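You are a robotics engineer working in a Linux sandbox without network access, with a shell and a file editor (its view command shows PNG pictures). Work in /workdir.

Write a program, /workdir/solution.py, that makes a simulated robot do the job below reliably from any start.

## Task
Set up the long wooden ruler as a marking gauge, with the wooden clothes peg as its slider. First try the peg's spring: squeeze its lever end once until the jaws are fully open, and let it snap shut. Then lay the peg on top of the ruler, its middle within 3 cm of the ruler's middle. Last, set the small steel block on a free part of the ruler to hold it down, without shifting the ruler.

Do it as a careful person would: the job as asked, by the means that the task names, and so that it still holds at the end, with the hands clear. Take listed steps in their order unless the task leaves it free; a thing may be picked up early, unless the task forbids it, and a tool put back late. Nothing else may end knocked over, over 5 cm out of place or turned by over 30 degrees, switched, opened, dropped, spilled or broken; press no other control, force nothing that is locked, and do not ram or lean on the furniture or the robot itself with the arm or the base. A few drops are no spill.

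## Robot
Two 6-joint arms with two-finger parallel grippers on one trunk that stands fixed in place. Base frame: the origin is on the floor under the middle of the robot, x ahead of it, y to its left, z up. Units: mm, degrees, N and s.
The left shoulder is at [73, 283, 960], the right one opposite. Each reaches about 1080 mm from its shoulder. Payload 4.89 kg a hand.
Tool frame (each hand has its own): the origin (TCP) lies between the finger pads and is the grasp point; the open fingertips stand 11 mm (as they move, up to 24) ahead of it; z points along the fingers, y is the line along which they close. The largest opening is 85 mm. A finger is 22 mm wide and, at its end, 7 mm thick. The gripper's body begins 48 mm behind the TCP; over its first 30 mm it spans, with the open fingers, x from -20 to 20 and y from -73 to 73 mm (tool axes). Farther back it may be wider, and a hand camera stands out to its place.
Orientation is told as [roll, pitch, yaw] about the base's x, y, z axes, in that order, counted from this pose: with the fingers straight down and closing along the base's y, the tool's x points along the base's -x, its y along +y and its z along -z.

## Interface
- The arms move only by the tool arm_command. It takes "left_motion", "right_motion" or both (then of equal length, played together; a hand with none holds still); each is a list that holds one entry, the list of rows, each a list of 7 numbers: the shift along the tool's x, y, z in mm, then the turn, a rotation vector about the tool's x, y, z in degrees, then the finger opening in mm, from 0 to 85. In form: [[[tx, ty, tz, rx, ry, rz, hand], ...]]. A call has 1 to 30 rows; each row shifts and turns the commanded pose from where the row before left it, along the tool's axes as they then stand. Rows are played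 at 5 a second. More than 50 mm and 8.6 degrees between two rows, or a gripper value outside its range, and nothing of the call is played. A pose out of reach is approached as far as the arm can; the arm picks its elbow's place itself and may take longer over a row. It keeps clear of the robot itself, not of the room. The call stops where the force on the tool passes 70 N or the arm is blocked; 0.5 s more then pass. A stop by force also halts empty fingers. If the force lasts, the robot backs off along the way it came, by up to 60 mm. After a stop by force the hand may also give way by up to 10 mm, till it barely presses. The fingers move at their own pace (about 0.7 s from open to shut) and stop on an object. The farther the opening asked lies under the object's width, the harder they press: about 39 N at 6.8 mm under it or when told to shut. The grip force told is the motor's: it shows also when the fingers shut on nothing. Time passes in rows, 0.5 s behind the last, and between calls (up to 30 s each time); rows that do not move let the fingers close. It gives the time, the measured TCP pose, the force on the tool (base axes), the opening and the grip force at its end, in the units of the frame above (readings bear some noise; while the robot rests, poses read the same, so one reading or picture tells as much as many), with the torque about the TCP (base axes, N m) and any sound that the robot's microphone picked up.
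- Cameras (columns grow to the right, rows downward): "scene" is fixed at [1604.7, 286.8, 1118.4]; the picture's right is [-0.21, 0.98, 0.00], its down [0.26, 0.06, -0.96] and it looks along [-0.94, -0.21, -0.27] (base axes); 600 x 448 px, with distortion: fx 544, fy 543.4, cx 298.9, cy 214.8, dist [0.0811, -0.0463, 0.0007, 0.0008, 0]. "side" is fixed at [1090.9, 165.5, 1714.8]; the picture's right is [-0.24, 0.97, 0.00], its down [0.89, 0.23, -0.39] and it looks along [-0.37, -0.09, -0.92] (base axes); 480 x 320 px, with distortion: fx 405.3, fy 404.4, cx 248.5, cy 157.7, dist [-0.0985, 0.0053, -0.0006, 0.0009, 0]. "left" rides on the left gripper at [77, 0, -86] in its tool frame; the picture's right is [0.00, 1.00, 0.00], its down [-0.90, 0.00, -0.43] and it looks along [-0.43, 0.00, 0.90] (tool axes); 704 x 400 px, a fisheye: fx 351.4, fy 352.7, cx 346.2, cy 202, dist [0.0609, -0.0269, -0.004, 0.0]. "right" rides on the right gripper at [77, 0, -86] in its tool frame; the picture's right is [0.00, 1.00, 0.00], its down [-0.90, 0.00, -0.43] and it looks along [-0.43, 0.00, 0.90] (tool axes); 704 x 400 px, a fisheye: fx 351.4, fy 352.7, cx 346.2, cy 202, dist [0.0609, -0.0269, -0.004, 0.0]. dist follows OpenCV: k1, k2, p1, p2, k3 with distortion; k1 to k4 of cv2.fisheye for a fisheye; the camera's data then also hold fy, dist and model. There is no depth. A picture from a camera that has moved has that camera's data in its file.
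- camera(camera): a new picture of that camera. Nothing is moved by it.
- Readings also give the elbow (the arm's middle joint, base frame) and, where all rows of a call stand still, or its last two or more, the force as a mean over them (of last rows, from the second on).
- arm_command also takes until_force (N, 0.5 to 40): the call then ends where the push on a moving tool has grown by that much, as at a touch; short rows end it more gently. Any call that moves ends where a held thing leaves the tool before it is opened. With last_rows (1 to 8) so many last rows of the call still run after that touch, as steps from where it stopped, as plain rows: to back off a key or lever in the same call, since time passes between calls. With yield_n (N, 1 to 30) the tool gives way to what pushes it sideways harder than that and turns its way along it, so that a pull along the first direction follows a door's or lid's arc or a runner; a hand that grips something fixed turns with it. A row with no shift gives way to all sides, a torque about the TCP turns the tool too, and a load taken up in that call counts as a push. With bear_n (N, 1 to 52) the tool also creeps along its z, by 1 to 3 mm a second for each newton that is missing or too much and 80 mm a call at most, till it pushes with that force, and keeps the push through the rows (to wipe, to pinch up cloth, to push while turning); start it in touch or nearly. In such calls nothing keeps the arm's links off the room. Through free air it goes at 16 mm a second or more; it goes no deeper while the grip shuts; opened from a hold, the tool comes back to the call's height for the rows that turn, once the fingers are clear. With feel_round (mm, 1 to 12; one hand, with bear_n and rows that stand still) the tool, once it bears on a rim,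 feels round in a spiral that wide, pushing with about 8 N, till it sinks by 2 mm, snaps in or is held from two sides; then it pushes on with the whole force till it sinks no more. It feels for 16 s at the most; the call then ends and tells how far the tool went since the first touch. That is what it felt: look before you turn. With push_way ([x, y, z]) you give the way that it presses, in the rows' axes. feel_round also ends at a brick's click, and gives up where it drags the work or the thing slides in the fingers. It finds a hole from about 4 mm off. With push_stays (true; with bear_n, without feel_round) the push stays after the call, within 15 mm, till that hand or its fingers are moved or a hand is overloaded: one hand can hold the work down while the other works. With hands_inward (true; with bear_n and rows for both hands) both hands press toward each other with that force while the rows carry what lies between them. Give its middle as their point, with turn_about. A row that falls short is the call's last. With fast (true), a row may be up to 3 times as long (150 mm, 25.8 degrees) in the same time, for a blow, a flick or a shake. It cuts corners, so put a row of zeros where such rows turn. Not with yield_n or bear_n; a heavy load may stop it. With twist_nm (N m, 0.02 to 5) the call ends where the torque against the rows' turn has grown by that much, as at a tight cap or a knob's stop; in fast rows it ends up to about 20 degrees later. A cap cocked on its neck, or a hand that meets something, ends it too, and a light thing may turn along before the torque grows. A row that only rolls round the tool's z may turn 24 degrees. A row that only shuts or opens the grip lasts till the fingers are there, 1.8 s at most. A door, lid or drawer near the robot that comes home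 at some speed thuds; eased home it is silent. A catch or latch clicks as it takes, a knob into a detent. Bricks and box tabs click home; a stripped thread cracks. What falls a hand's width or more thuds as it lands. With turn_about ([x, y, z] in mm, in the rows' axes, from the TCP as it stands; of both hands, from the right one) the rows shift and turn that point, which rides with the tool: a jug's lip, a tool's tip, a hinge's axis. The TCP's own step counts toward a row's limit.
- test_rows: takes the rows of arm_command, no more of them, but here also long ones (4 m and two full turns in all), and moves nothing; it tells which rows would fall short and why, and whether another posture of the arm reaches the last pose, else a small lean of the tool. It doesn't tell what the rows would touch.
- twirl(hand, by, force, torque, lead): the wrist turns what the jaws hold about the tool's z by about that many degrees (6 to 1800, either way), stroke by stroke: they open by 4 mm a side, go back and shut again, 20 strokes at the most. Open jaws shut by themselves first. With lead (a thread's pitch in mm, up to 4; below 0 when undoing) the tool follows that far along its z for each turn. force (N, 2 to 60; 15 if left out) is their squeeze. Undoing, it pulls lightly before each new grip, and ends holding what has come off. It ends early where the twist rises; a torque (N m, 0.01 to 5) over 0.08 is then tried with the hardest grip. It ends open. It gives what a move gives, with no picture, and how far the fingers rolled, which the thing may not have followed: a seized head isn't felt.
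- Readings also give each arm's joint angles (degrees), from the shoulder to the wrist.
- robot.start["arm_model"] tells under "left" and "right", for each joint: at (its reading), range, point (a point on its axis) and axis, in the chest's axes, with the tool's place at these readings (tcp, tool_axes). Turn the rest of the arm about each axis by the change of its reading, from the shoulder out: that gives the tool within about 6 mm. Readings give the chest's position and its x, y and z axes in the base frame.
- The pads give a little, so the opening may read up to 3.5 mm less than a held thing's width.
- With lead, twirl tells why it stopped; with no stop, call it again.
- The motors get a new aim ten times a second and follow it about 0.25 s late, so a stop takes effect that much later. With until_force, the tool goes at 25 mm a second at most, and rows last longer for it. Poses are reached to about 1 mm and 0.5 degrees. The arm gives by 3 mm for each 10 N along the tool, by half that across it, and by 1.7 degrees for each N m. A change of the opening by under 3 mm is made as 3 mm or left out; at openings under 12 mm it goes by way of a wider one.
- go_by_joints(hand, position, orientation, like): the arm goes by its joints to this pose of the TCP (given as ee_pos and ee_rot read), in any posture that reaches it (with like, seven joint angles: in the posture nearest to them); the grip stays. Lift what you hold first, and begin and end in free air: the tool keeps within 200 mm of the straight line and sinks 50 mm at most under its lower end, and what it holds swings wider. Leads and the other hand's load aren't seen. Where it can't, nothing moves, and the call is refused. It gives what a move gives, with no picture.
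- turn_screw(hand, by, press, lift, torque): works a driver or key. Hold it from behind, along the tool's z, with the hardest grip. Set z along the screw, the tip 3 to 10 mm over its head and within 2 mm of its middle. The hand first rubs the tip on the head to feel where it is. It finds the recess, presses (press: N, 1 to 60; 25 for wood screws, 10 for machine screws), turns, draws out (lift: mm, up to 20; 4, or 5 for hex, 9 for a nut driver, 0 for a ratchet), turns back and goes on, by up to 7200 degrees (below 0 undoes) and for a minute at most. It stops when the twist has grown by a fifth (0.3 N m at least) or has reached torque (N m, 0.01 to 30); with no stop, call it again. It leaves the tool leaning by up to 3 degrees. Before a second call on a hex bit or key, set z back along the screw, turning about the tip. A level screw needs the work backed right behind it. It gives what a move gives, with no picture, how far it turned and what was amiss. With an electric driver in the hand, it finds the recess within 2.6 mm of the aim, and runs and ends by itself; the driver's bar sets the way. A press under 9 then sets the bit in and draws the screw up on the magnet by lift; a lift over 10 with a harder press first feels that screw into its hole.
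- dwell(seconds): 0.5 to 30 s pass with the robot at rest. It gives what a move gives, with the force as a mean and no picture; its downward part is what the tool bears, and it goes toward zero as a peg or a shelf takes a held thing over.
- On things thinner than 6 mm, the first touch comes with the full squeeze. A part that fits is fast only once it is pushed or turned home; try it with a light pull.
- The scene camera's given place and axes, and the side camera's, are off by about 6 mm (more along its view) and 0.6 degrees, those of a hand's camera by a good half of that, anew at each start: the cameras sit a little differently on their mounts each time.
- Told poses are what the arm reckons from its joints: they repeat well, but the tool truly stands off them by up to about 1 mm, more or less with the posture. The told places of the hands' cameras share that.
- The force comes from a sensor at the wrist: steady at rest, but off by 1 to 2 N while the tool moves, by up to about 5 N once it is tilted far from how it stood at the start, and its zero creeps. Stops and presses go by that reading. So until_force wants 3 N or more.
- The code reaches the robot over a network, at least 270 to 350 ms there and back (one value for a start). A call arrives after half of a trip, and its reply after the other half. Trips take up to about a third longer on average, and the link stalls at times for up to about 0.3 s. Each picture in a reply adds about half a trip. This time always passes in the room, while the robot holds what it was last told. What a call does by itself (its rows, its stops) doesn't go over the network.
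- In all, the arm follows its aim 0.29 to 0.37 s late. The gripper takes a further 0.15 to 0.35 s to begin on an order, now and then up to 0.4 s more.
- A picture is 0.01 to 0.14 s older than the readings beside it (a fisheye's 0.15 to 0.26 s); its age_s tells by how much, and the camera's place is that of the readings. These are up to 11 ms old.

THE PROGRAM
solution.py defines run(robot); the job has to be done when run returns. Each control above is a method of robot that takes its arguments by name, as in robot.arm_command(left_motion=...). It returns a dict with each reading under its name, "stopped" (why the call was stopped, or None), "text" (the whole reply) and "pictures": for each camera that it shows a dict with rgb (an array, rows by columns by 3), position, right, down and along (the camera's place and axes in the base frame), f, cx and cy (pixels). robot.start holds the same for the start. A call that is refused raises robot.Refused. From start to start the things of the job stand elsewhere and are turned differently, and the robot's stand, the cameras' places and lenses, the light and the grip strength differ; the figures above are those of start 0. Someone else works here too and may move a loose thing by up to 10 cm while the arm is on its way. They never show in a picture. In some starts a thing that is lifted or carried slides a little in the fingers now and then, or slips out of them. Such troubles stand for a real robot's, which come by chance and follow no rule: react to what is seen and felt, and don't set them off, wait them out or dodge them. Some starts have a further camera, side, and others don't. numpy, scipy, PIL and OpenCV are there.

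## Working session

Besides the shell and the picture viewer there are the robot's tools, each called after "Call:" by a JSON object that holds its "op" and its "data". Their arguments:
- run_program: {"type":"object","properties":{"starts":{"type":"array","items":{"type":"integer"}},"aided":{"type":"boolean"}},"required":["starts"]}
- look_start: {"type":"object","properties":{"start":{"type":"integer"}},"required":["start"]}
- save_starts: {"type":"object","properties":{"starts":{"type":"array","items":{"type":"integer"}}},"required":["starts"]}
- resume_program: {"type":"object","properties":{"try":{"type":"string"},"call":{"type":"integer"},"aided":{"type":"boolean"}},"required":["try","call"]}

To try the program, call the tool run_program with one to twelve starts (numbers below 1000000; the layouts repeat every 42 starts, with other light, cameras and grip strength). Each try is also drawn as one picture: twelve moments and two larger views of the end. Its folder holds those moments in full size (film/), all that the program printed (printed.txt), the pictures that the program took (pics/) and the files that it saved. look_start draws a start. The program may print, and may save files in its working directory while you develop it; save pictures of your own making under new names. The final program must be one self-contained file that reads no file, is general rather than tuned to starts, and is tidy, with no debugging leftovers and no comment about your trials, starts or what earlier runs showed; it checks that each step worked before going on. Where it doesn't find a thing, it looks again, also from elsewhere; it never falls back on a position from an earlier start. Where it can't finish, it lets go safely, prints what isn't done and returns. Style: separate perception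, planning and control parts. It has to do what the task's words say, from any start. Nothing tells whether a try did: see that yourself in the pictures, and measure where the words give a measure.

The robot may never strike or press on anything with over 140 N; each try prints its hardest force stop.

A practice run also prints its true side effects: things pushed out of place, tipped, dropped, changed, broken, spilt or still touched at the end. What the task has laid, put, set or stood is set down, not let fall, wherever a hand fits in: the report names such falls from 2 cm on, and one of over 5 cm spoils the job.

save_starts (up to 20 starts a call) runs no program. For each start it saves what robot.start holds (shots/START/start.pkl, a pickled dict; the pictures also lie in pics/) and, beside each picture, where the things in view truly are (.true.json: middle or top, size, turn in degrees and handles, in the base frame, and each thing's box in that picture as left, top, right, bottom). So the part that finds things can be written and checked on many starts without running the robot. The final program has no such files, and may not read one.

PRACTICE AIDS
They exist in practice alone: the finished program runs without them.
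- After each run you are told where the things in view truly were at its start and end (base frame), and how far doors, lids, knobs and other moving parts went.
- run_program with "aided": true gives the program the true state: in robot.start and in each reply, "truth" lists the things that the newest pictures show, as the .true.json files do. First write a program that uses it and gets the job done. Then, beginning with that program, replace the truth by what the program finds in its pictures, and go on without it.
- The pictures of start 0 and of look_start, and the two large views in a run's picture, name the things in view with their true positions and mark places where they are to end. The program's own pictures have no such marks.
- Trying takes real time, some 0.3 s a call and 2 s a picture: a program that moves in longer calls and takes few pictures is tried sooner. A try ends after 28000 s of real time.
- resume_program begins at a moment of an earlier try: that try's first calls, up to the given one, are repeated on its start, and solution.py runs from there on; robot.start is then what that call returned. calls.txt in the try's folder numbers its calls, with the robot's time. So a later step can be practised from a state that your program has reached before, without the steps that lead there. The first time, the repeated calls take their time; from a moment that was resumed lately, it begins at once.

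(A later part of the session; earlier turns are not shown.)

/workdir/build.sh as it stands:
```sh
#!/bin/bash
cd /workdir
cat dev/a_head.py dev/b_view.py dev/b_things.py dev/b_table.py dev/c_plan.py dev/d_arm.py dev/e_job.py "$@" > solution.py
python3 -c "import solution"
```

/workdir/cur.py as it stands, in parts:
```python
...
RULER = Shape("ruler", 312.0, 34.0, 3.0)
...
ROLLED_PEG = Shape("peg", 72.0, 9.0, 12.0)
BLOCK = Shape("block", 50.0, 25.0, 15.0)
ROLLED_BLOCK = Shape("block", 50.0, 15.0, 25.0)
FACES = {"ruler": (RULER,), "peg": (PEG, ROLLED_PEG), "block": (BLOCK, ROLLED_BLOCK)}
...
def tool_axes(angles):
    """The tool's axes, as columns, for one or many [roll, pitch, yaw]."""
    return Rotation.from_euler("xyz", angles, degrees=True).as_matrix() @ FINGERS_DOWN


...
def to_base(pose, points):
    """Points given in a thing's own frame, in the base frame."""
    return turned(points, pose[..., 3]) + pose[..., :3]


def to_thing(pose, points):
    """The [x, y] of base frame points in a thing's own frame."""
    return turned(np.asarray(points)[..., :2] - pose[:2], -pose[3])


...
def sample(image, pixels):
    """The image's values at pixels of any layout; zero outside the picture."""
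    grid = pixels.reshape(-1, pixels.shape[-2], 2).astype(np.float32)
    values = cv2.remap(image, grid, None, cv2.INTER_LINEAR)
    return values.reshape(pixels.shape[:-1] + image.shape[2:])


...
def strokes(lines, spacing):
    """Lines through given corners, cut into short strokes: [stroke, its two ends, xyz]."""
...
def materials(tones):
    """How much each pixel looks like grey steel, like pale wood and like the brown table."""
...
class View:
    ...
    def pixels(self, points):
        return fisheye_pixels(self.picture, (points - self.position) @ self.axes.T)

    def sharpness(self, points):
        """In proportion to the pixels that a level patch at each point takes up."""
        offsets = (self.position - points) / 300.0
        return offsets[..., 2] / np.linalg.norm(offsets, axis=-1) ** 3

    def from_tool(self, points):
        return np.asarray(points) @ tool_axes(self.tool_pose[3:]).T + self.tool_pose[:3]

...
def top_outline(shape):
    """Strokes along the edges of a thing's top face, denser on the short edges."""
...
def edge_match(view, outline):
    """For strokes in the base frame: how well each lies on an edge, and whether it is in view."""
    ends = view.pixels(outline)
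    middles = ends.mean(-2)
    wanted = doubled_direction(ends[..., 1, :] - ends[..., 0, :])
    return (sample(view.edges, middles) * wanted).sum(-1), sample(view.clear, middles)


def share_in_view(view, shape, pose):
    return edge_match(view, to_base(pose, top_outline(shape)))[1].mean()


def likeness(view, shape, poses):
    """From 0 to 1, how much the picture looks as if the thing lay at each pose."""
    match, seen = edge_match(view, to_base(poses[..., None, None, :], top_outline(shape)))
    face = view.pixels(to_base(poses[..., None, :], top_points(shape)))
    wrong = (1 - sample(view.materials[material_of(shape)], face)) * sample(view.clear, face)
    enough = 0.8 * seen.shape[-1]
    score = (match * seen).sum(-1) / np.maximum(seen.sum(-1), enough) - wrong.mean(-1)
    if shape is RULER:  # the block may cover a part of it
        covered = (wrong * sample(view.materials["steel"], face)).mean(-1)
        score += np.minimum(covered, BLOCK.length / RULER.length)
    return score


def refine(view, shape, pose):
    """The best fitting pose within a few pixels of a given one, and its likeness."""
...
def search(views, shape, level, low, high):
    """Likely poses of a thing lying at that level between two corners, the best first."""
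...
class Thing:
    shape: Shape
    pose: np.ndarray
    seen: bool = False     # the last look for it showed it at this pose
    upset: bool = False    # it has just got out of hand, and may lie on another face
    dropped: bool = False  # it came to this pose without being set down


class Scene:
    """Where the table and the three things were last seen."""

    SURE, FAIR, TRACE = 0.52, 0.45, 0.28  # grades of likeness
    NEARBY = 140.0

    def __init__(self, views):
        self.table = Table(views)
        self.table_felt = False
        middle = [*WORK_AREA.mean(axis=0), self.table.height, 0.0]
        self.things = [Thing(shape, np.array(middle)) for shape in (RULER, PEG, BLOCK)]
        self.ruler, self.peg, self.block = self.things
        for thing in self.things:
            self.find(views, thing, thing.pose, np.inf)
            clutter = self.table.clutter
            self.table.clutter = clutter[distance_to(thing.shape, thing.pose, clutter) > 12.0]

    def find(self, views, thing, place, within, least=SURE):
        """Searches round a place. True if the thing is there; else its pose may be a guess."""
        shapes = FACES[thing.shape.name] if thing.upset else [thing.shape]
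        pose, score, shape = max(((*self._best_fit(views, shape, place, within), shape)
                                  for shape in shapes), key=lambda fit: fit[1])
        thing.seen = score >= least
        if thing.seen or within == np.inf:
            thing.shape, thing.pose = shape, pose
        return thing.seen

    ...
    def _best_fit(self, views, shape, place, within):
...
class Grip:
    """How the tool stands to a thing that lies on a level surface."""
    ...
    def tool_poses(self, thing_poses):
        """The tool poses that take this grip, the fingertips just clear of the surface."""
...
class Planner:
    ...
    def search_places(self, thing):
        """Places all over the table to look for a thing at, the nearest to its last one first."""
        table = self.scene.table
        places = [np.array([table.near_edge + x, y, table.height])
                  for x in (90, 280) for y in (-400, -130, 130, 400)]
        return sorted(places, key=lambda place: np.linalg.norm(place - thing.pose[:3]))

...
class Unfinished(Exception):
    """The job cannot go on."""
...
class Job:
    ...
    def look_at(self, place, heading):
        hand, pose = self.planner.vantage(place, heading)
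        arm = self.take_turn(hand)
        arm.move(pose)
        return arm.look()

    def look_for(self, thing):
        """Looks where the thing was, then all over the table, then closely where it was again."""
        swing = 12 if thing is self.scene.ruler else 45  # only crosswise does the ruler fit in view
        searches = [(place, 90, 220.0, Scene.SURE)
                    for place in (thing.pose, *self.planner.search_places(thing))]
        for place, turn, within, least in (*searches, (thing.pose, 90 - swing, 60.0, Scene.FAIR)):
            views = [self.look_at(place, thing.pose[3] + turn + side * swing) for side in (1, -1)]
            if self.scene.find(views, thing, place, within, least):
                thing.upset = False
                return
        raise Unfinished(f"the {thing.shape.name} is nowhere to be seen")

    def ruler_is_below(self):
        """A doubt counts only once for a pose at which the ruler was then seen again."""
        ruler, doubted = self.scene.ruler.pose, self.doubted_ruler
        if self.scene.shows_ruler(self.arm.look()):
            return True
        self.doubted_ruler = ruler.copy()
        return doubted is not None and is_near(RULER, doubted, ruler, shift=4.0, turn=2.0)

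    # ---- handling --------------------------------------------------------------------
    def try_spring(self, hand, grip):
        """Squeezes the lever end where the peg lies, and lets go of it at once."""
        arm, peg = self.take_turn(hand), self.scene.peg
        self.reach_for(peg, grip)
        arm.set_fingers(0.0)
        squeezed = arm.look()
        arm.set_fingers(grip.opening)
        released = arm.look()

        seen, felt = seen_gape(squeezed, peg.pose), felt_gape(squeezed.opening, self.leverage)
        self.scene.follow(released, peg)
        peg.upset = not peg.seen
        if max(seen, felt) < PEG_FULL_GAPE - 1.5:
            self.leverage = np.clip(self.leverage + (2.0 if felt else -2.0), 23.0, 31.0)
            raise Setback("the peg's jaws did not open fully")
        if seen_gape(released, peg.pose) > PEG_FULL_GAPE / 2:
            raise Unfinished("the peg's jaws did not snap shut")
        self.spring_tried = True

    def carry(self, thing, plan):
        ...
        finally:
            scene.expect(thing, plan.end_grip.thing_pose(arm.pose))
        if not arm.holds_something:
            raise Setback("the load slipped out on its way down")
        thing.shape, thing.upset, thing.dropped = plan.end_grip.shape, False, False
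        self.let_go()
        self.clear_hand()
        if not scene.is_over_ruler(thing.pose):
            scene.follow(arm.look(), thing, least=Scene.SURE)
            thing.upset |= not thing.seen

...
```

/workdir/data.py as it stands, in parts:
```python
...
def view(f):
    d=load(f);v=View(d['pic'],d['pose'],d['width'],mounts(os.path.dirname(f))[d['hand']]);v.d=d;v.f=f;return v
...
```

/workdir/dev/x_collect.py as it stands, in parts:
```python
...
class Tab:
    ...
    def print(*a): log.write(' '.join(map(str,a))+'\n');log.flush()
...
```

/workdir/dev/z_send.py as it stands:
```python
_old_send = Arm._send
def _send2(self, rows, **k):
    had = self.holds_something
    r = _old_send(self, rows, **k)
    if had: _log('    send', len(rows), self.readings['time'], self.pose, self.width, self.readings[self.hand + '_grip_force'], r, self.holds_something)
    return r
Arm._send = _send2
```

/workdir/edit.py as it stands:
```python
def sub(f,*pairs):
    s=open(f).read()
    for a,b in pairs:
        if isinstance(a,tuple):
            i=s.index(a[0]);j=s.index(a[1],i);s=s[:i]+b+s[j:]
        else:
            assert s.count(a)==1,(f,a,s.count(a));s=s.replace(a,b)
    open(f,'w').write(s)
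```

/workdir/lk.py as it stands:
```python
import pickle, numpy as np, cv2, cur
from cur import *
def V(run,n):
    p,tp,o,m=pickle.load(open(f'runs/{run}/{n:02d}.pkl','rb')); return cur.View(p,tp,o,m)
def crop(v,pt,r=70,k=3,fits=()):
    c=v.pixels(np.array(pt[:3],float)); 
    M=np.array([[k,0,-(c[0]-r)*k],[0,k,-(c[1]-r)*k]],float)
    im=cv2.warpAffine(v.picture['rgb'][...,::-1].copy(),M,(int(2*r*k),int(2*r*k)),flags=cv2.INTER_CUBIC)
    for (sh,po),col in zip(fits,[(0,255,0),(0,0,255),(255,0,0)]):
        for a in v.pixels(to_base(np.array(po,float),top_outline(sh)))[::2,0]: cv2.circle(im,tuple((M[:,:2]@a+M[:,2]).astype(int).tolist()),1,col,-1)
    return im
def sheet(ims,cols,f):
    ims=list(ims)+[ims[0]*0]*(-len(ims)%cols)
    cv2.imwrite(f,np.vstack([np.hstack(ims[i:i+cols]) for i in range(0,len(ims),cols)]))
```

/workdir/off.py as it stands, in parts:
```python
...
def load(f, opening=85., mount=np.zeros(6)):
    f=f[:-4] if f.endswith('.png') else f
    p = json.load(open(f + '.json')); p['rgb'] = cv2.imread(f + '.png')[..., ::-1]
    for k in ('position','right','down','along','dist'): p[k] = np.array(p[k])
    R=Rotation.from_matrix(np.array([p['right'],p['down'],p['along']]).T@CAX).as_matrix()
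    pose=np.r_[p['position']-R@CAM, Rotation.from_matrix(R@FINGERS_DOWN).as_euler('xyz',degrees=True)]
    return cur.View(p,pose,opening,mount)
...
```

View /workdir/v/a1.png

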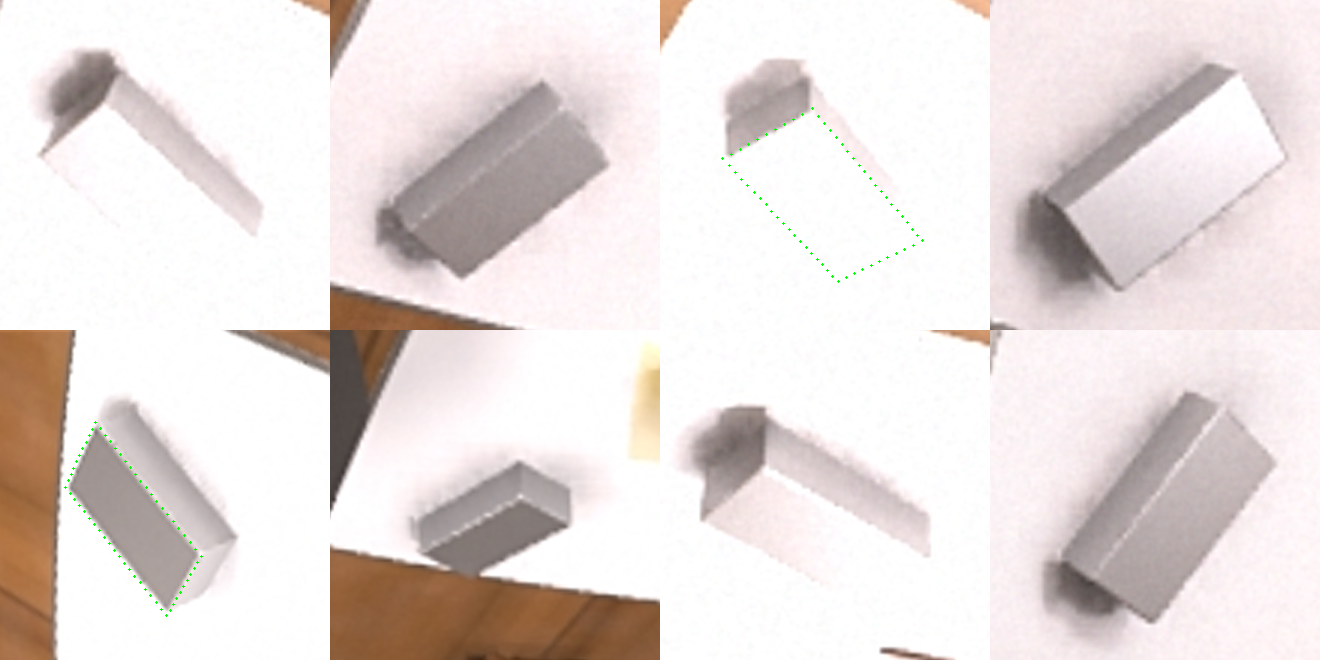

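```bash
cd /workdir && export OMP_NUM_THREADS=1 && python3 - <<'E'
from lk import *
r='027_start9045'
L={22:[930.74,-236.1,759.3,79.62],23:[930.42,-235.83,759.3,77.94],24:[930.0,-235.43,759.3,75.15],29:[945.27,-248.25,759.3,104.51],30:[943.35,-243.16,759.3,103.24],26:[945.42,-247.33,759.3,107.23]}
sheet([crop(V(r,n),P,150 if n in(23,24,29,30) else 75,1.45 if n in(23,24,29,30) else 2.9,[(ROLLED_PEG,P)]) for n,P in L.items()],3,'v/a2.png')
E
awk '/look 45/{f=1} f' runs/027_start9045/log.txt | grep -v "fingers 85" | head -24 | cut -c1-130; ls cache | head; ls runs/*/00.pkl | wc -l; ls *.py
```

```text
look 45 441.2 right [930.5, -253.3, 904.5, 4.4, -14.3, -5.3] 85.2
  fit peg 9.0 [988.48, -237.0, 759.22, 158.52] 0.35
  fit peg 12.0 [988.37, -237.67, 759.22, 157.15] 0.65
CARRY right peg 12.0 [90, 48, 0.0, 0.0, 0.0, True] [800.0, -36.0, 759.22, 200.0] 30.0 False
look 46 453.2 right [985.0, -246.9, 849.5, 0.2, 47.8, -113.2] 85.2
  follow peg True [987.91, -236.95, 759.22, 157.74] 0.76
look 47 457.6 right [984.2, -245.6, 799.4, 0.0, 48.2, -112.1] 85.2
  follow peg True [987.66, -236.82, 759.22, 157.37] 0.77
  feel True 759.31 85.2 [-0.4, -0.5, 1.1]
look 48 465.9 right [984.6, -245.5, 779.2, 0.2, 47.7, -112.5] 85.2
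  follow peg True [987.89, -236.95, 759.22, 157.46] 0.71
  fingers 58.0 72.0 22.6
    send 5 470.9 [983.9, -245.6, 808.9, 0.1, 48.2, -112.6] 72.0 23.0 None True
    send 30 477.9 [821.0, -56.1, 809.8, -0.1, -30.9, -75.0] 72.0 23.1 None True
    send 10 480.8 [796.6, -29.8, 809.7, -0.4, -41.9, -69.7] 72.0 23.3 None True
    send 3 482.4 [797.8, -29.0, 809.8, 0.2, -42.1, -70.1] 72.0 23.6 None True
    send 19 486.9 [797.8, -29.0, 779.0, 0.1, -42.1, -70.0] 72.0 22.8 stopped in row 19 (right hand): the force on the tool changed
  feel True 759.75 72.0 [-1.7, -1.3, -1.3]
    send 2 488.9 [797.8, -29.0, 779.0, 0.1, -42.1, -70.0] 85.2 0.2 None False
  fingers 90.0 85.2 0.2
look 49 491.4 right [797.6, -29.0, 848.6, 0.1, -42.1, -70.0] 85.2
  follow peg True [799.36, -34.82, 759.22, -160.05] 0.79
look 50 503.2 left [814.3, 184.1, 909.0, -0.1, 0.0, 13.3] 85.2
  follow ruler True [814.5, 184.61, 759.22, 103.45] 0.85
007_start10.pkl
007_start18.pkl
007_start9.pkl
008_start20.pkl
008_start21.pkl
008_start22.pkl
008_start25.pkl
008_start26.pkl
008_start28.pkl
008_start29.pkl
67
camoff.py
cur.py
data.py
e1.py
edit.py
final_candidate.py
lk.py
mont.py
off.py
old.py
reach.py
see.py
slides.py
solution.py
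summ.py
t1.py
t10.py
t11.py
t12.py
t13.py
t14.py
t15.py
t16.py
t17.py
t18.py
t19.py
t2.py
t20.py
t21.py
t22.py
t23.py
t24.py
t3.py
t4.py
t5.py
t6.py
t7.py
t8.py
t9.py
tplan.py
```

View /workdir/v/a2.png

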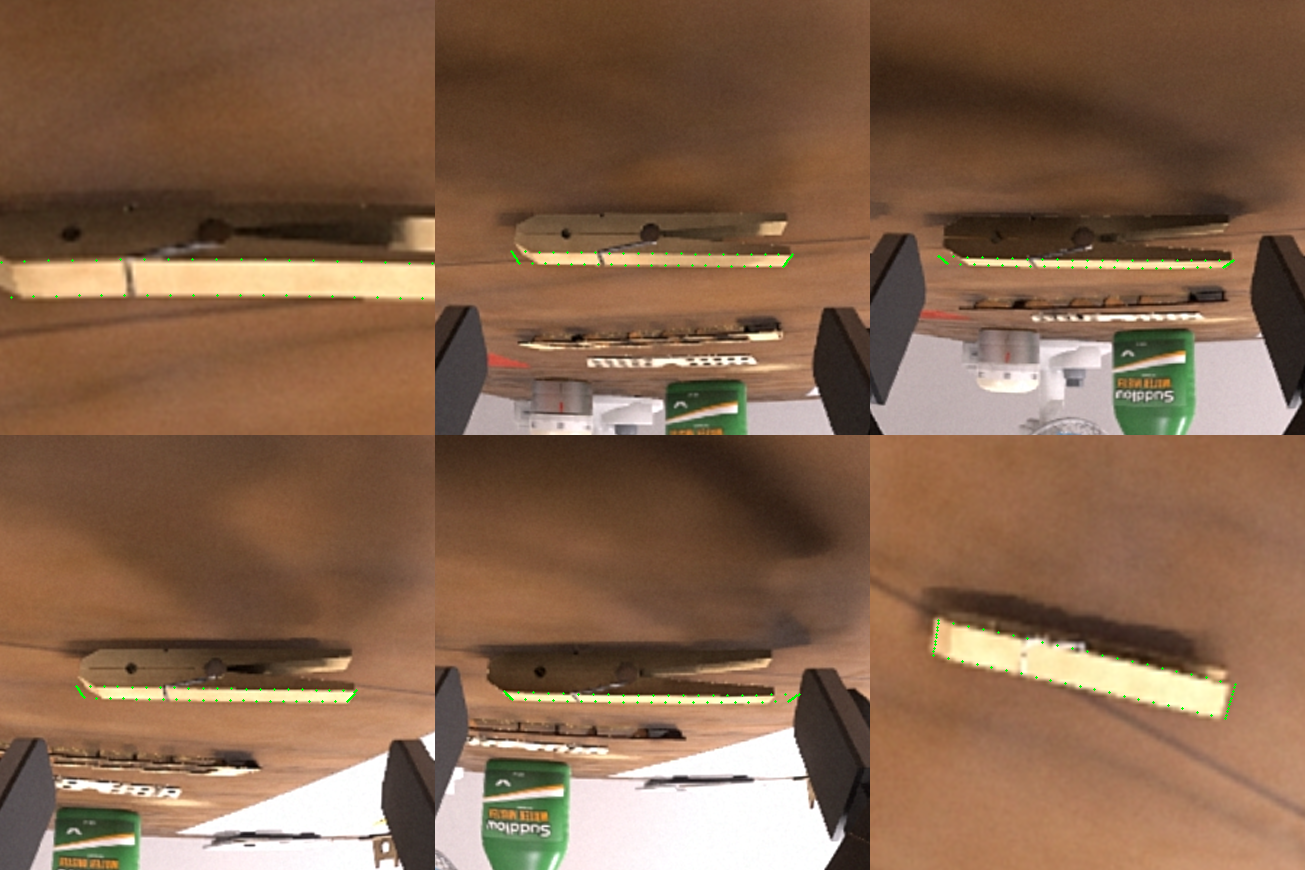

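```bash
cd /workdir && export OMP_NUM_THREADS=1 && cat > t30.py <<'E'
# gather true / false block candidates per view
import re,glob,pickle,sys
from lk import *
out=[]
for f in sorted(glob.glob('runs/*/00.pkl')):
    run=f.split('/')[1]
    try: t=open(f'runs/{run}/log.txt').read().split('\n'); V(run,0)
    except Exception as e: continue
    n=-1; fol=[]; surv=None; carried=False
    for l in t:
        if l.startswith('look'): n=int(l.split()[1])
        m=re.match(r'  follow block True \[(.*)\] (\S+)',l)
        if m: fol.append((n,np.array(eval(m.group(1)))))
        m=re.match(r'  fit block 15.0 \[(.*)\] (\S+)',l)
        if m and surv is None: surv=np.array(eval(m.group(1)))
        if re.match(r'CARRY \w+ block 25',l): break
    if not fol or surv is None: continue
    z=min(p[2] for _,p in fol); surv[2]=759.7
    items=[(k,surv,'survey') for k in range(6)]+[(k,p,'close') for k,p in fol]
    if run=='027_start9174': items+=[(k,np.array([1017.3,-85.3,759.5,65]),'hard') for k in (27,28,29,30,31,32,36,37,50,51,152,153,156,157,158,159)]
    for k,p,kind in items:
        v=V(run,k)
        if share_in_view(v,BLOCK,p)>0.9 and v.sharpness(p[:3])>0.25:
            po,s=refine(v,BLOCK,p); out.append((run,k,kind,True,15,po,s))
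        if kind=='hard' or (kind=='survey' and k in (1,4)):
            for sh in (BLOCK,ROLLED_BLOCK):
                for po,s in search([v],sh,759.7,np.array([700,v.tool_pose[1]-300]),np.array([1180,v.tool_pose[1]+300])):
                    far=np.linalg.norm(po[:2]-p[:2])>45
                    if far or sh is ROLLED_BLOCK: out.append((run,k,kind if far else 'wrongface',False,sh.height,po,s))
pickle.dump(out,open('cache/blockcands.pkl','wb')); print(len(out))
E
time python3 t30.py
```

```text
1674
real	5m18.999s
user	5m15.174s
sys	0m2.963s
```

```bash
cd /workdir && export OMP_NUM_THREADS=1 && cat > t31.py <<'E'
import pickle,functools
from lk import *
C=pickle.load(open('cache/blockcands.pkl','rb'))
VV=functools.lru_cache(2)(V)
def feats(v,sh,po):
    cam=to_thing(po,v.position); a,b,h=sh.length/2,sh.width/2,sh.height
    cs=[(a,-b),(a,b),(-a,b),(-a,-b),(a,-b)]; faces=[(p,q) for p,q,vis in zip(cs,cs[1:],[cam[0]>a,cam[1]>b,cam[0]<-a,cam[1]<-b]) if vis]
    if not faces: return [np.nan]*4+[0]
    vert=strokes([[(*c,0),(*c,h)] for c in {c for f in faces for c in f}],1.25)
    bot=strokes([[(*p,0),(*q,0)] for p,q in faces],1.25)
    pts=np.array([(*(np.array(p)*(1-s)+np.array(q)*s),z*h) for p,q in faces for s in np.linspace(.1,.9,8) for z in (.3,.5,.7)])
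    px=v.pixels(to_base(po,pts))
    f=lambda o:(lambda m,s:(m*s).sum()/max(s.sum(),1))(*edge_match(v,to_base(po,o)))
    return f(vert),f(bot),sample(v.materials['steel'],px).mean(),(sample(v.tones[...,0],px)-np.percentile(v.tones[...,0],99.5)).mean(),len(faces)
R=[(*c,*feats(VV(c[0],c[1]),BLOCK if c[4]==15 else ROLLED_BLOCK,c[5])) for c in C]
pickle.dump(R,open('cache/blockfeats.pkl','wb'))
q=lambda x:np.nanpercentile(x,[2,10,50,90,98]).round(2).tolist()
for name,sel in dict(survey=lambda r:r[3] and r[2]=='survey',close=lambda r:r[3] and r[2]=='close',hard=lambda r:r[3] and r[2]=='hard',f15=lambda r:not r[3] and r[4]==15 and r[6]>.35,f25=lambda r:not r[3] and r[4]==25 and r[2]!='wrongface' and r[6]>.35,wrong=lambda r:r[2]=='wrongface' and r[6]>.35).items():
    X=np.array([r[6:] for r in R if sel(r)],float); print(name,len(X))
    for i,n in enumerate(['top','vert','bot','steel','dark']): print('   ',n,q(X[:,i]))
E
time python3 t31.py
```

```text
survey 236
    top [0.52, 0.69, 0.79, 0.83, 0.84]
    vert [-0.06, 0.02, 0.19, 0.37, 0.5]
    bot [0.1, 0.22, 0.44, 0.63, 0.8]
    steel [0.0, 0.02, 0.25, 0.78, 0.89]
    dark [-1.59, -1.45, -1.06, -0.74, -0.59]
close 390
    top [0.53, 0.67, 0.82, 0.88, 0.9]
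    vert [0.1, 0.17, 0.34, 0.54, 0.63]
    bot [0.12, 0.21, 0.44, 0.64, 0.74]
    steel [0.0, 0.0, 0.01, 0.63, 0.99]
    dark [-1.59, -1.31, -1.1, -0.77, -0.54]
hard 12
    top [0.23, 0.3, 0.51, 0.64, 0.65]
    vert [0.12, 0.2, 0.28, 0.39, 0.4]
    bot [0.12, 0.16, 0.35, 0.71, 0.8]
    steel [1.0, 1.0, 1.0, 1.0, 1.0]
    dark [-0.63, -0.54, -0.37, -0.22, -0.21]
f15 271
    top [0.35, 0.37, 0.42, 0.46, 0.52]
    vert [-0.3, -0.22, -0.04, 0.15, 0.39]
    bot [-0.07, -0.02, 0.12, 0.42, 0.52]
    steel [0.0, 0.0, 0.45, 0.86, 1.0]
    dark [-0.83, -0.66, -0.4, -0.2, -0.02]
f25 308
    top [0.36, 0.37, 0.41, 0.46, 0.52]
    vert [-0.25, -0.17, -0.04, 0.16, 0.34]
    bot [-0.11, -0.07, 0.0, 0.24, 0.48]
    steel [0.0, 0.0, 0.4, 1.0, 1.0]
    dark [-0.84, -0.71, -0.42, -0.05, -0.02]
wrong 197
    top [0.37, 0.45, 0.51, 0.53, 0.54]
    vert [-0.17, -0.1, 0.06, 0.38, 0.62]
    bot [-0.11, -0.03, 0.12, 0.43, 0.79]
    steel [0.0, 0.01, 0.47, 0.83, 1.0]
    dark [-1.28, -1.15, -0.77, -0.32, -0.03]
real	0m42.361s
user	0m39.422s
sys	0m2.544s
```

```bash
cd /workdir && export OMP_NUM_THREADS=1 && cat > t32.py <<'E'
import pickle,numpy as np
R=pickle.load(open('cache/blockfeats.pkl','rb'))
S=dict(survey=lambda r:r[3] and r[2]=='survey',close=lambda r:r[3] and r[2]=='close',hard=lambda r:r[3] and r[2]=='hard',f15=lambda r:not r[3] and r[4]==15,f25=lambda r:not r[3] and r[4]==25 and r[2]!='wrongface',wrong=lambda r:r[2]=='wrongface')
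for wv,wb in ((0,0),(.25,.25),(.4,.2),(.4,.4)):
    print('w',wv,wb)
    for name,sel in S.items():
        X=np.nan_to_num(np.array([r[6:] for r in R if sel(r)],float),nan=.2); s=X[:,0]+wv*(X[:,1]-.2)+wb*(X[:,2]-.2); s=np.sort(s)
        print('  ',name,len(s),(s[:9] if name in('survey','close','hard') else s[::-1][:9]).round(2).tolist(),'>=.52:',(s>=.52).sum(),'>=.45:',(s>=.45).sum())
for r in sorted([r for r in R if not r[3] and r[2]!='wrongface'],key=lambda r:-(r[6]+.25*np.nan_to_num(r[7]+r[8])))[:10]: print(r[:3],r[4],r[5].round(),np.round(r[6:],2))
E
python3 t32.py
```

```text
w 0 0
   survey 236 [0.36, 0.38, 0.41, 0.46, 0.5, 0.53, 0.55, 0.55, 0.57] >=.52: 231 >=.45: 233
   close 390 [0.19, 0.36, 0.39, 0.41, 0.46, 0.47, 0.48, 0.53, 0.53] >=.52: 383 >=.45: 386
   hard 12 [0.21, 0.29, 0.33, 0.36, 0.44, 0.51, 0.51, 0.54, 0.55] >=.52: 5 >=.45: 7
   f15 452 [0.53, 0.53, 0.52, 0.52, 0.52, 0.52, 0.52, 0.52, 0.51] >=.52: 4 >=.45: 30
   f25 375 [0.57, 0.55, 0.55, 0.53, 0.53, 0.53, 0.52, 0.52, 0.51] >=.52: 6 >=.45: 34
   wrong 209 [0.59, 0.55, 0.55, 0.54, 0.54, 0.54, 0.54, 0.53, 0.53] >=.52: 42 >=.45: 177
w 0.25 0.25
   survey 236 [0.31, 0.33, 0.41, 0.42, 0.42, 0.54, 0.55, 0.57, 0.6] >=.52: 231 >=.45: 231
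   close 390 [0.21, 0.44, 0.47, 0.48, 0.51, 0.53, 0.53, 0.54, 0.57] >=.52: 385 >=.45: 388
   hard 12 [0.24, 0.28, 0.32, 0.42, 0.46, 0.59, 0.63, 0.65, 0.68] >=.52: 7 >=.45: 8
   f15 452 [0.6, 0.6, 0.59, 0.56, 0.55, 0.55, 0.54, 0.54, 0.54] >=.52: 11 >=.45: 45
   f25 375 [0.57, 0.55, 0.54, 0.54, 0.54, 0.53, 0.52, 0.49, 0.49] >=.52: 7 >=.45: 24
   wrong 209 [0.78, 0.78, 0.75, 0.75, 0.74, 0.72, 0.7, 0.69, 0.69] >=.52: 47 >=.45: 103
w 0.4 0.2
   survey 236 [0.27, 0.29, 0.37, 0.38, 0.44, 0.53, 0.55, 0.57, 0.58] >=.52: 231 >=.45: 231
   close 390 [0.2, 0.44, 0.46, 0.51, 0.52, 0.53, 0.53, 0.55, 0.55] >=.52: 385 >=.45: 388
   hard 12 [0.27, 0.3, 0.32, 0.42, 0.46, 0.61, 0.61, 0.62, 0.7] >=.52: 7 >=.45: 8
   f15 452 [0.6, 0.6, 0.6, 0.6, 0.6, 0.59, 0.58, 0.58, 0.58] >=.52: 17 >=.45: 36
   f25 375 [0.6, 0.59, 0.58, 0.57, 0.57, 0.56, 0.56, 0.52, 0.5] >=.52: 7 >=.45: 17
   wrong 209 [0.81, 0.81, 0.8, 0.78, 0.77, 0.77, 0.73, 0.71, 0.69] >=.52: 44 >=.45: 92
w 0.4 0.4
   survey 236 [0.29, 0.31, 0.37, 0.39, 0.43, 0.52, 0.55, 0.56, 0.59] >=.52: 231 >=.45: 231
   close 390 [0.22, 0.43, 0.53, 0.53, 0.54, 0.55, 0.57, 0.57, 0.58] >=.52: 388 >=.45: 388
   hard 12 [0.26, 0.28, 0.32, 0.45, 0.47, 0.65, 0.67, 0.7, 0.72] >=.52: 7 >=.45: 9
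   f15 452 [0.67, 0.67, 0.67, 0.66, 0.66, 0.66, 0.65, 0.65, 0.64] >=.52: 21 >=.45: 50
   f25 375 [0.7, 0.66, 0.66, 0.65, 0.62, 0.59, 0.57, 0.53, 0.52] >=.52: 9 >=.45: 29
   wrong 209 [0.93, 0.93, 0.91, 0.89, 0.88, 0.83, 0.82, 0.8, 0.78] >=.52: 51 >=.45: 87
('014_start100', 4, 'survey') 15.0 [978. -70. 760.   1.] [ 0.5   0.3   0.49  0.22 -0.69  2.  ]
('023_start4888', 4, 'survey') 15.0 [976. -72. 760.  -1.] [ 0.48  0.36  0.51  0.28 -0.53  2.  ]
('022_start4888', 4, 'survey') 15.0 [977. -72. 760.  -1.] [ 0.48  0.34  0.51  0.29 -0.52  2.  ]
('015_start116', 4, 'survey') 25.0 [ 1.143e+03 -8.100e+01  7.600e+02 -1.000e+00] [ 0.35  0.6   0.68  0.75 -0.18  2.  ]
('027_start9475', 1, 'survey') 15.0 [856. 281. 760.  68.] [ 0.43  0.5   0.42  0.62 -0.25  2.  ]
('015_start116', 4, 'survey') 15.0 [ 1.155e+03 -7.500e+01  7.600e+02 -1.000e+00] [ 0.35  0.61  0.59  0.77 -0.17  2.  ]
('016_start118', 4, 'survey') 15.0 [ 1.15e+03 -7.40e+01  7.60e+02  1.00e+00] [ 0.36  0.62  0.57  0.6  -0.19  2.  ]
('027_start9475', 1, 'survey') 25.0 [848. 278. 760.  68.] [ 0.47  0.48  0.22  0.52 -0.31  2.  ]
('015_start114', 1, 'survey') 25.0 [834. 175. 760. 120.] [ 0.49  0.37  0.23  0.44 -0.14  1.  ]
('009_start25', 4, 'survey') 15.0 [1152.  -75.  760.   -2.] [ 0.34  0.6   0.58  0.81 -0.28  2.  ]
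```

```bash
cd /workdir && export OMP_NUM_THREADS=1 && cat > t33.py <<'E'
import pickle,functools
from lk import *
C=pickle.load(open('cache/blockcands.pkl','rb'))
VV=functools.lru_cache(2)(V)
def feats(v,sh,po):
    o=top_outline(sh); m,s=edge_match(v,to_base(po,o)); mid=o.mean(1)
    g=[np.isclose(mid[:,0],sh.length/2),np.isclose(mid[:,0],-sh.length/2),np.isclose(mid[:,1],sh.width/2),np.isclose(mid[:,1],-sh.width/2)]
    return [(m*s)[k].mean() for k in g]+[s.mean()]
R=[(*c,*feats(VV(c[0],c[1]),BLOCK if c[4]==15 else ROLLED_BLOCK,c[5])) for c in C]
pickle.dump(R,open('cache/blockedges.pkl','wb'))
S=dict(survey=lambda r:r[3] and r[2]=='survey',close=lambda r:r[3] and r[2]=='close',hard=lambda r:r[3] and r[2]=='hard',f15=lambda r:not r[3] and r[4]==15,f25=lambda r:not r[3] and r[4]==25 and r[2]!='wrongface',wrong=lambda r:r[2]=='wrongface')
for name,sel in S.items():
    print(name)
    L=sorted([r for r in R if sel(r)],key=lambda r:r[6]*(1 if r[3] else -1))[:12 if name=='hard' else 7]
    for r in L: print('  ',r[0][:3],r[0][9:],r[1],r[5][:2].round(),round(r[6],2),np.round(r[7:],2).tolist())
E
python3 t33.py
```

```text
survey
   016 116 1 [1012.  138.] 0.36 [0.77, -0.0, 0.6, 0.08, 1.0]
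   015 116 1 [1011.  138.] 0.38 [0.77, 0.0, 0.66, 0.08, 1.0]
   014 104 4 [1009.  -73.] 0.41 [0.09, 0.7, 0.8, 0.04, 1.0]
   027 9475 4 [949. -60.] 0.46 [0.01, 0.81, 0.72, 0.24, 1.0]
   009 25 4 [946. -60.] 0.5 [0.05, 0.84, 0.71, 0.33, 1.0]
   027 9174 4 [1060. -137.] 0.53 [0.01, 0.76, 0.67, 0.53, 1.0]
   014 105 4 [1019.  -89.] 0.55 [0.0, 0.82, 0.57, 0.66, 1.0]
close
   013 89 30 [757. 244.] 0.19 [-0.06, 0.49, 0.92, 0.22, 1.0]
   014 105 21 [1022.  -86.] 0.36 [-0.0, 0.9, 0.01, 0.61, 1.0]
   014 105 23 [1023.  -85.] 0.39 [0.03, 0.9, 0.12, 0.59, 1.0]
   014 105 22 [1023.  -86.] 0.41 [0.01, 0.86, 0.13, 0.66, 1.0]
   025 8959 25 [918. 156.] 0.46 [0.41, 0.56, 0.88, 0.01, 1.0]
   022 4888 25 [ 837. -139.] 0.47 [0.9, 0.11, 0.06, 0.84, 1.0]
   027 9475 31 [948. -58.] 0.48 [0.02, 0.85, 0.61, 0.39, 1.0]
hard
   027 9174 29 [1017.  -86.] 0.21 [0.0, 0.74, 0.26, 0.0, 1.0]
   027 9174 50 [1016.  -85.] 0.29 [-0.0, 0.68, 0.53, 0.01, 1.0]
   027 9174 152 [1016.  -85.] 0.33 [-0.0, 0.71, 0.51, 0.12, 1.0]
   027 9174 27 [1017.  -85.] 0.36 [-0.0, 0.65, 0.66, 0.09, 1.0]
   027 9174 36 [1017.  -85.] 0.44 [0.0, 0.66, 0.64, 0.34, 1.0]
   027 9174 28 [1016.  -85.] 0.51 [0.53, 0.52, 0.22, 0.78, 1.0]
   027 9174 32 [1019.  -91.] 0.51 [0.57, 0.39, 0.56, 0.5, 1.0]
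   027 9174 31 [1019.  -84.] 0.54 [0.36, 0.62, 0.58, 0.56, 1.0]
   027 9174 30 [1018.  -85.] 0.55 [0.17, 0.64, 0.8, 0.45, 1.0]
   027 9174 153 [1016.  -85.] 0.63 [0.54, 0.51, 0.59, 0.77, 1.0]
   027 9174 51 [1015.  -86.] 0.65 [0.62, 0.32, 0.65, 0.81, 1.0]
   027 9174 37 [1016.  -85.] 0.66 [0.56, 0.56, 0.6, 0.81, 1.0]
f15
   014 101 1 [918. -49.] 0.53 [-0.11, 0.81, 0.92, 0.0, 0.74]
   011 89 1 [918. -51.] 0.53 [-0.09, 0.74, 0.94, 0.0, 0.73]
   015 122 1 [917. -59.] 0.52 [-0.1, 0.84, 0.92, -0.03, 0.77]
   016 122 1 [918. -59.] 0.52 [-0.11, 0.83, 0.92, -0.03, 0.76]
   014 107 1 [918. -51.] 0.52 [-0.1, 0.8, 0.9, -0.0, 0.75]
   013 89 1 [919. -52.] 0.52 [-0.07, 0.74, 0.91, 0.0, 0.73]
   011 97 4 [ 922. -114.] 0.52 [0.62, 0.88, 0.89, -0.1, 1.0]
f25
   027 9174 31 [1168.   19.] 0.57 [-0.01, 0.16, 0.76, 0.57, 0.8]
   027 9174 158 [1170.   16.] 0.55 [-0.07, 0.34, 0.72, 0.89, 1.0]
   025 8572 4 [1086.   59.] 0.55 [-0.01, -0.34, 0.84, 0.77, 0.81]
   027 9174 152 [934. 110.] 0.53 [-0.1, 0.76, 0.88, 0.46, 1.0]
   027 9174 158 [1138.   69.] 0.53 [0.22, -0.23, 0.73, 0.87, 1.0]
   027 9174 158 [1138.   69.] 0.53 [0.22, -0.23, 0.73, 0.87, 1.0]
   027 9174 159 [1144.   63.] 0.52 [0.26, -0.12, 0.72, 0.87, 1.0]
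wrong
   027 9174 31 [996. -61.] 0.59 [0.6, 0.06, 0.74, 0.68, 1.0]
   027 9174 32 [1001.  -55.] 0.55 [0.82, -0.09, 0.76, 0.53, 1.0]
   015 113 1 [910.  67.] 0.55 [0.83, 0.79, -0.08, 0.92, 1.0]
   015 114 1 [912. -65.] 0.54 [0.13, 0.83, 0.85, -0.03, 0.77]
   014 99 1 [881. -83.] 0.54 [0.85, 0.86, 0.82, -0.06, 1.0]
   023 113 4 [899.  55.] 0.54 [0.76, 0.83, 0.89, -0.07, 1.0]
   015 122 1 [757. 117.] 0.54 [0.81, 0.83, -0.07, 0.86, 1.0]
```

```bash
cd /workdir && export OMP_NUM_THREADS=1 && cp -r dev dev_before_028 && python3 - <<'E'
from edit import sub
sub('dev/b_view.py',
 ('''    def from_tool(self, points):''','''    def grazes(self, point):
        """Whether the point is seen so nearly level that its distance cannot be told."""
        offset = self.position - point
        return offset[2] < np.sin(np.radians(26.0)) * np.linalg.norm(offset)

    def from_tool(self, points):'''))
sub('dev/b_things.py',
 ('"""From 0 to 1, how much the picture','"""From about 0 to 1, how much the picture'),
 ('''        score += np.minimum(covered, BLOCK.length / RULER.length)
''','''        score += np.minimum(covered, BLOCK.length / RULER.length)
    elif shape.name == "block":  # a corner of white paper matches some of its edges, never all
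        score += 0.5 * np.min([part.mean(-1) for part in np.split(match * seen, 6, -1)], axis=0)
'''))
sub('dev/b_table.py',
 ('''    upset: bool = False    # it has just got out of hand, and may lie on another face
    dropped: bool = False  # it came to this pose without being set down
''','''    upset: bool = False    # it got out of hand, and has not been looked for since
    dropped: bool = False  # it came to rest without being set down, perhaps on another face


@dataclass
class Sighting:
    shape: Shape
    pose: np.ndarray
    score: float
'''),
 ("    SURE, FAIR, TRACE = 0.52, 0.45, 0.28  #","    SURE, GOOD, FAIR, TRACE = 0.62, 0.52, 0.45, 0.28  #"),
 ('''            self.find(views, thing, thing.pose, np.inf)
''','''            sighting = self.find(views, thing, thing.pose, np.inf)
            thing.pose, thing.seen = sighting.pose, sighting.score >= self.SURE
'''),
 (("    def find(self, views","        thing.seen = score >= least\n        if score < self.FAIR"),'''    def find(self, views, thing, place, within):
        """What is most like the thing round a place."""
        shapes = FACES[thing.shape.name] if thing.dropped else [thing.shape]
        return max((Sighting(shape, *self._best_fit(views, shape, place, within))
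                    for shape in shapes), key=lambda sighting: sighting.score)

    def follow(self, view, thing, least=FAIR):
        """Brings the thing's pose up to date. True if it lies where it was thought to."""
        pose, score = refine(view, thing.shape, thing.pose)
        if view.grazes(pose[:3]):
            thing.seen = score >= least
            return thing.seen
        other_pose, other_score = self._best_fit([view], thing.shape, thing.pose, self.NEARBY)
        if other_score > max(score + 0.1, self.GOOD):
            pose, score, least = other_pose, other_score, self.SURE
'''))
sub('dev/e_job.py',
 (("    def look_for(self, thing):","    def ruler_is_below"),'''    def look_for(self, thing):
        """Looks where the thing was, then all over the table, and twice at a doubtful find."""
        swing = 12 if thing is self.scene.ruler else 45  # only crosswise does the ruler fit in view
        sightings = []
        for place in (thing.pose, *self.planner.search_places(thing)):
            views = [self.look_at(place, thing.pose[3] + 90 + turn) for turn in (swing, -swing)]
            found = self.scene.find(views, thing, place, within=220.0)
            if Scene.TRACE < found.score < Scene.SURE:
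                views += [self.look_at(found.pose, found.pose[3] + 90 - turn)
                          for turn in (0, 2 * swing)]
                found = self.scene.find(views, thing, found.pose, within=60.0)
            sightings.append(found)
            if found.score >= Scene.GOOD:
                break
        best = max(sightings, key=lambda sighting: sighting.score)
        if best.score < Scene.FAIR:
            raise Unfinished(f"the {thing.shape.name} is nowhere to be seen")
        thing.shape, thing.pose, thing.seen, thing.upset = best.shape, best.pose, True, False

'''),
 ("        peg.upset = not peg.seen\n","        peg.upset = peg.dropped = not peg.seen\n"),
 ('''least=Scene.SURE)
            thing.upset |= not thing.seen''','''least=Scene.GOOD)
            thing.upset = thing.dropped = not thing.seen'''))
E
grep -n "SURE\|GOOD" dev/[a-e]_*.py; cat dev/z_roll.py dev/z_refind.py dev/z_fault.py; ./build.sh && cp solution.py cur.py && cp cache/blockcands.pkl cache/blockcands_old.pkl && time python3 t30.py && python3 - <<'E'
import pickle,numpy as np
R=pickle.load(open('cache/blockcands.pkl','rb'))
S=dict(survey=lambda r:r[3] and r[2]=='survey',close=lambda r:r[3] and r[2]=='close',hard=lambda r:r[3] and r[2]=='hard',f15=lambda r:not r[3] and r[4]==15,f25=lambda r:not r[3] and r[4]==25 and r[2]!='wrongface',wrong=lambda r:r[2]=='wrongface')
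for name,sel in S.items():
    s=np.sort([r[6] for r in R if sel(r)])
    print(name,len(s),(s[:12] if name in('survey','close','hard') else s[::-1][:12]).round(2).tolist(),[(s>=t).sum() for t in (.62,.52,.45)])
E
```

```text
dev/b_table.py:65:    SURE, GOOD, FAIR, TRACE = 0.62, 0.52, 0.45, 0.28  # grades of likeness
dev/b_table.py:76:            thing.pose, thing.seen = sighting.pose, sighting.score >= self.SURE
dev/b_table.py:93:        if other_score > max(score + 0.1, self.GOOD):
dev/b_table.py:94:            pose, score, least = other_pose, other_score, self.SURE
dev/e_job.py:120:            if Scene.TRACE < found.score < Scene.SURE:
dev/e_job.py:125:            if found.score >= Scene.GOOD:
dev/e_job.py:191:            scene.follow(arm.look(), thing, least=Scene.GOOD)

# practice only: begins by laying peg and block on their sides, and later pretends the ruler belongs elsewhere
_survey = Job.survey
def _survey2(self):
    _survey(self); sc = self.scene
    for thing, rolled in ((sc.peg, ROLLED_PEG), (sc.block, ROLLED_BLOCK)):
        for _ in range(3):
            if thing.shape is rolled: break
            pairs = [(Grip(thing.shape, t, a, rolling=True), Grip(rolled, t, b, rolling=True)) for t in (90, 270) for a, b in ((48, -42), (-42, 48))]
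            plan = self.planner._cheapest(thing, pairs, *self.planner._stops(thing))
            if plan is None: break
            try: self.carry(thing, plan)
            except Setback as e: print('prep', e)
            self.clear_hand(); thing.upset = True; self.take_stock()
        print('prepared', thing.shape.height); _log('PREPARED')
Job.survey = _survey2
_next = Job.next_move
def _next2(self):
    if self.scene.is_seated(self.scene.peg) and not hasattr(self, 'faked'):
        self.faked = True; self.ruler_home = self.scene.ruler.pose + [10, -6, 0, 5]; print('home', self.ruler_home.round(1).tolist())
    _next(self)
Job.next_move = _next2

# practice only: forces a new search for the ruler once the block lies on it
_stock = Job.take_stock
def _stock2(self):
    _stock(self)
    if not self.undone():
        _log('REFIND'); self.look_for(self.scene.ruler)
Job.take_stock = _stock2

# practice only: wrong beliefs are planted, to exercise the recovery paths
_survey = Job.survey
def _survey2(self):
    _survey(self); sc = self.scene
    y = sc.peg.pose[1]
    sc.peg.pose = sc.peg.pose + [0, -330 if y > 0 else 330, 0, 0]; _log('FAULT peg', sc.peg.pose)
Job.survey = _survey2
_bring = Job.bring_to_ruler
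_F = set()
def _bring2(self, thing):
    sc = self.scene
    if thing.shape.name not in _F:
        true = sc.ruler.pose.copy()
        sc.ruler.pose = np.array([*to_base(true, [20.0, 45.0, 0.0]), true[3] + 12]) if thing is sc.peg else np.array([*to_base(true, [0.0, -14.0, 0.0]), true[3]])
        plan = self.planner.carry(thing)
        if plan and sc.is_over_ruler(plan.goal):
            _F.add(thing.shape.name); _log('FAULT ruler', sc.ruler.pose)
        else:
            sc.ruler.pose = true
    _bring(self, thing)
Job.bring_to_ruler = _bring2
1673
survey 236 [0.36, 0.37, 0.41, 0.45, 0.53, 0.53, 0.55, 0.55, 0.56, 0.6, 0.7, 0.74] [np.int64(226), np.int64(232), np.int64(233)]
close 390 [0.17, 0.36, 0.4, 0.41, 0.45, 0.49, 0.49, 0.53, 0.53, 0.54, 0.54, 0.55] [np.int64(375), np.int64(383), np.int64(386)]
hard 12 [0.21, 0.29, 0.33, 0.36, 0.44, 0.61, 0.64, 0.73, 0.79, 0.83, 0.88, 0.91] [np.int64(6), np.int64(7), np.int64(7)]
f15 451 [0.49, 0.49, 0.48, 0.48, 0.48, 0.48, 0.48, 0.48, 0.47, 0.47, 0.47, 0.47] [np.int64(0), np.int64(0), np.int64(17)]
f25 375 [0.65, 0.65, 0.62, 0.62, 0.61, 0.61, 0.6, 0.6, 0.59, 0.59, 0.58, 0.58] [np.int64(4), np.int64(20), np.int64(30)]
wrong 209 [0.64, 0.52, 0.52, 0.52, 0.51, 0.51, 0.51, 0.51, 0.51, 0.51, 0.5, 0.5] [np.int64(1), np.int64(3), np.int64(144)]
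real	5m53.982s
user	5m50.361s
sys	0m4.035s
```

```bash
cd /workdir && export OMP_NUM_THREADS=1 && python3 - <<'E'
from edit import sub
sub('dev/b_things.py',('elif shape.name == "block":','elif shape is BLOCK:'))
E
./build.sh && cp solution.py cur.py && python3 - <<'E'
from lk import *
import types
r='027_start9174'
sc=Scene.__new__(Scene); sc.table=types.SimpleNamespace(height=759.3,near_edge=760); sc.ruler=Thing(RULER,np.array([920.,275,759.3,108]))
b=Thing(BLOCK,np.array([965.,-30,759.3,70]),dropped=True)
for ns,pl,w in (((27,28),[970,-30],220),((29,30),[990,-130],220),((31,32),[990,130],220),((36,37),[998,-60],220),((50,51),[806,-130],220),((152,153),[998,-60],220),((156,157),[935,111],220),((158,159),[990,130],220),((27,28,36,37),[1017,-85],60),((27,28,29,30),[1017,-85],60)):
    s=sc.find([V(r,n) for n in ns],b,np.array(pl,float),w); print(ns,s.shape.height,s.pose.round(),round(s.score,2))
r='027_start9045'
for n,P in {22:[930.74,-236.1,759.3],23:[930.42,-235.83,759.3],24:[930.0,-235.43,759.3],18:[941,-238.5,759.3]}.items():
    v=V(r,n);o=v.position-P;print(n,np.degrees(np.arcsin(o[2]/np.linalg.norm(o))).round(1))
for lean in (-18,-24,-27,-30,-33,-36,-42):
    g=Grip(BLOCK,0,lean);t=g.tool_poses([0,0,0,0]);c=t[:3]+tool_axes(t[3:])@[77,0,-86]
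    print(lean,[np.degrees(np.arctan2(c[2]+h,np.hypot(*c[:2]))).round() for h in (0,20,70)])
E
grep -h "fit peg 9\|fit ruler" runs/02[2357]*/log.txt | awk '{print $2,$NF}' | sort -k1,1 -k2,2n | awk '{a[$1]=a[$1]" "$2} END{for(k in a) print k,a[k]}' | cut -c1-260
```

```text
(27, 28) 15.0 [1017.  -85.  759.   64.] 0.48
(29, 30) 15.0 [1017.  -86.  759.   65.] 0.46
(31, 32) 15.0 [1019.  -87.  759.   65.] 0.77
(36, 37) 15.0 [1017.  -85.  759.   65.] 0.69
(50, 51) 15.0 [1015.  -85.  759.   64.] 0.61
(152, 153) 15.0 [1016.  -85.  759.   65.] 0.62
(156, 157) 25.0 [1148.   45.  759.  123.] 0.42
(158, 159) 25.0 [1145.   60.  759.  122.] 0.51
(27, 28, 36, 37) 15.0 [1017.  -85.  759.   65.] 0.58
(27, 28, 29, 30) 15.0 [1017.  -86.  759.   65.] 0.43
22 40.4
23 24.7
24 16.7
18 42.8
-18 [np.float64(41.0), np.float64(47.0), np.float64(57.0)]
-24 [np.float64(36.0), np.float64(42.0), np.float64(54.0)]
-27 [np.float64(33.0), np.float64(40.0), np.float64(52.0)]
-30 [np.float64(30.0), np.float64(37.0), np.float64(50.0)]
-33 [np.float64(27.0), np.float64(35.0), np.float64(48.0)]
-36 [np.float64(24.0), np.float64(32.0), np.float64(46.0)]
-42 [np.float64(18.0), np.float64(26.0), np.float64(42.0)]
ruler  0.63 0.65 0.67 0.68 0.69 0.7 0.7 0.72 0.73 0.73 0.74 0.76 0.77 0.77 0.77 0.78 0.79 0.79 0.79 0.8 0.8 0.83 0.83
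peg  0.33 0.35 0.36 0.37 0.39 0.42 0.5 0.52 0.59 0.59 0.6 0.62 0.63 0.63 0.64 0.66 0.66 0.66 0.67 0.67 0.67 0.67 0.68 0.68 0.68 0.68 0.69 0.69 0.7 0.7 0.72 0.72 0.73 0.73 0.73 0.74
```

```bash
cd /workdir && export OMP_NUM_THREADS=1 && sed -i 's/thing.upset = True; self.take_stock/thing.upset = thing.dropped = True; self.take_stock/' dev/z_roll.py && ./build.sh dev/z_log.py dev/z_send.py
```

```text
(no output)
```

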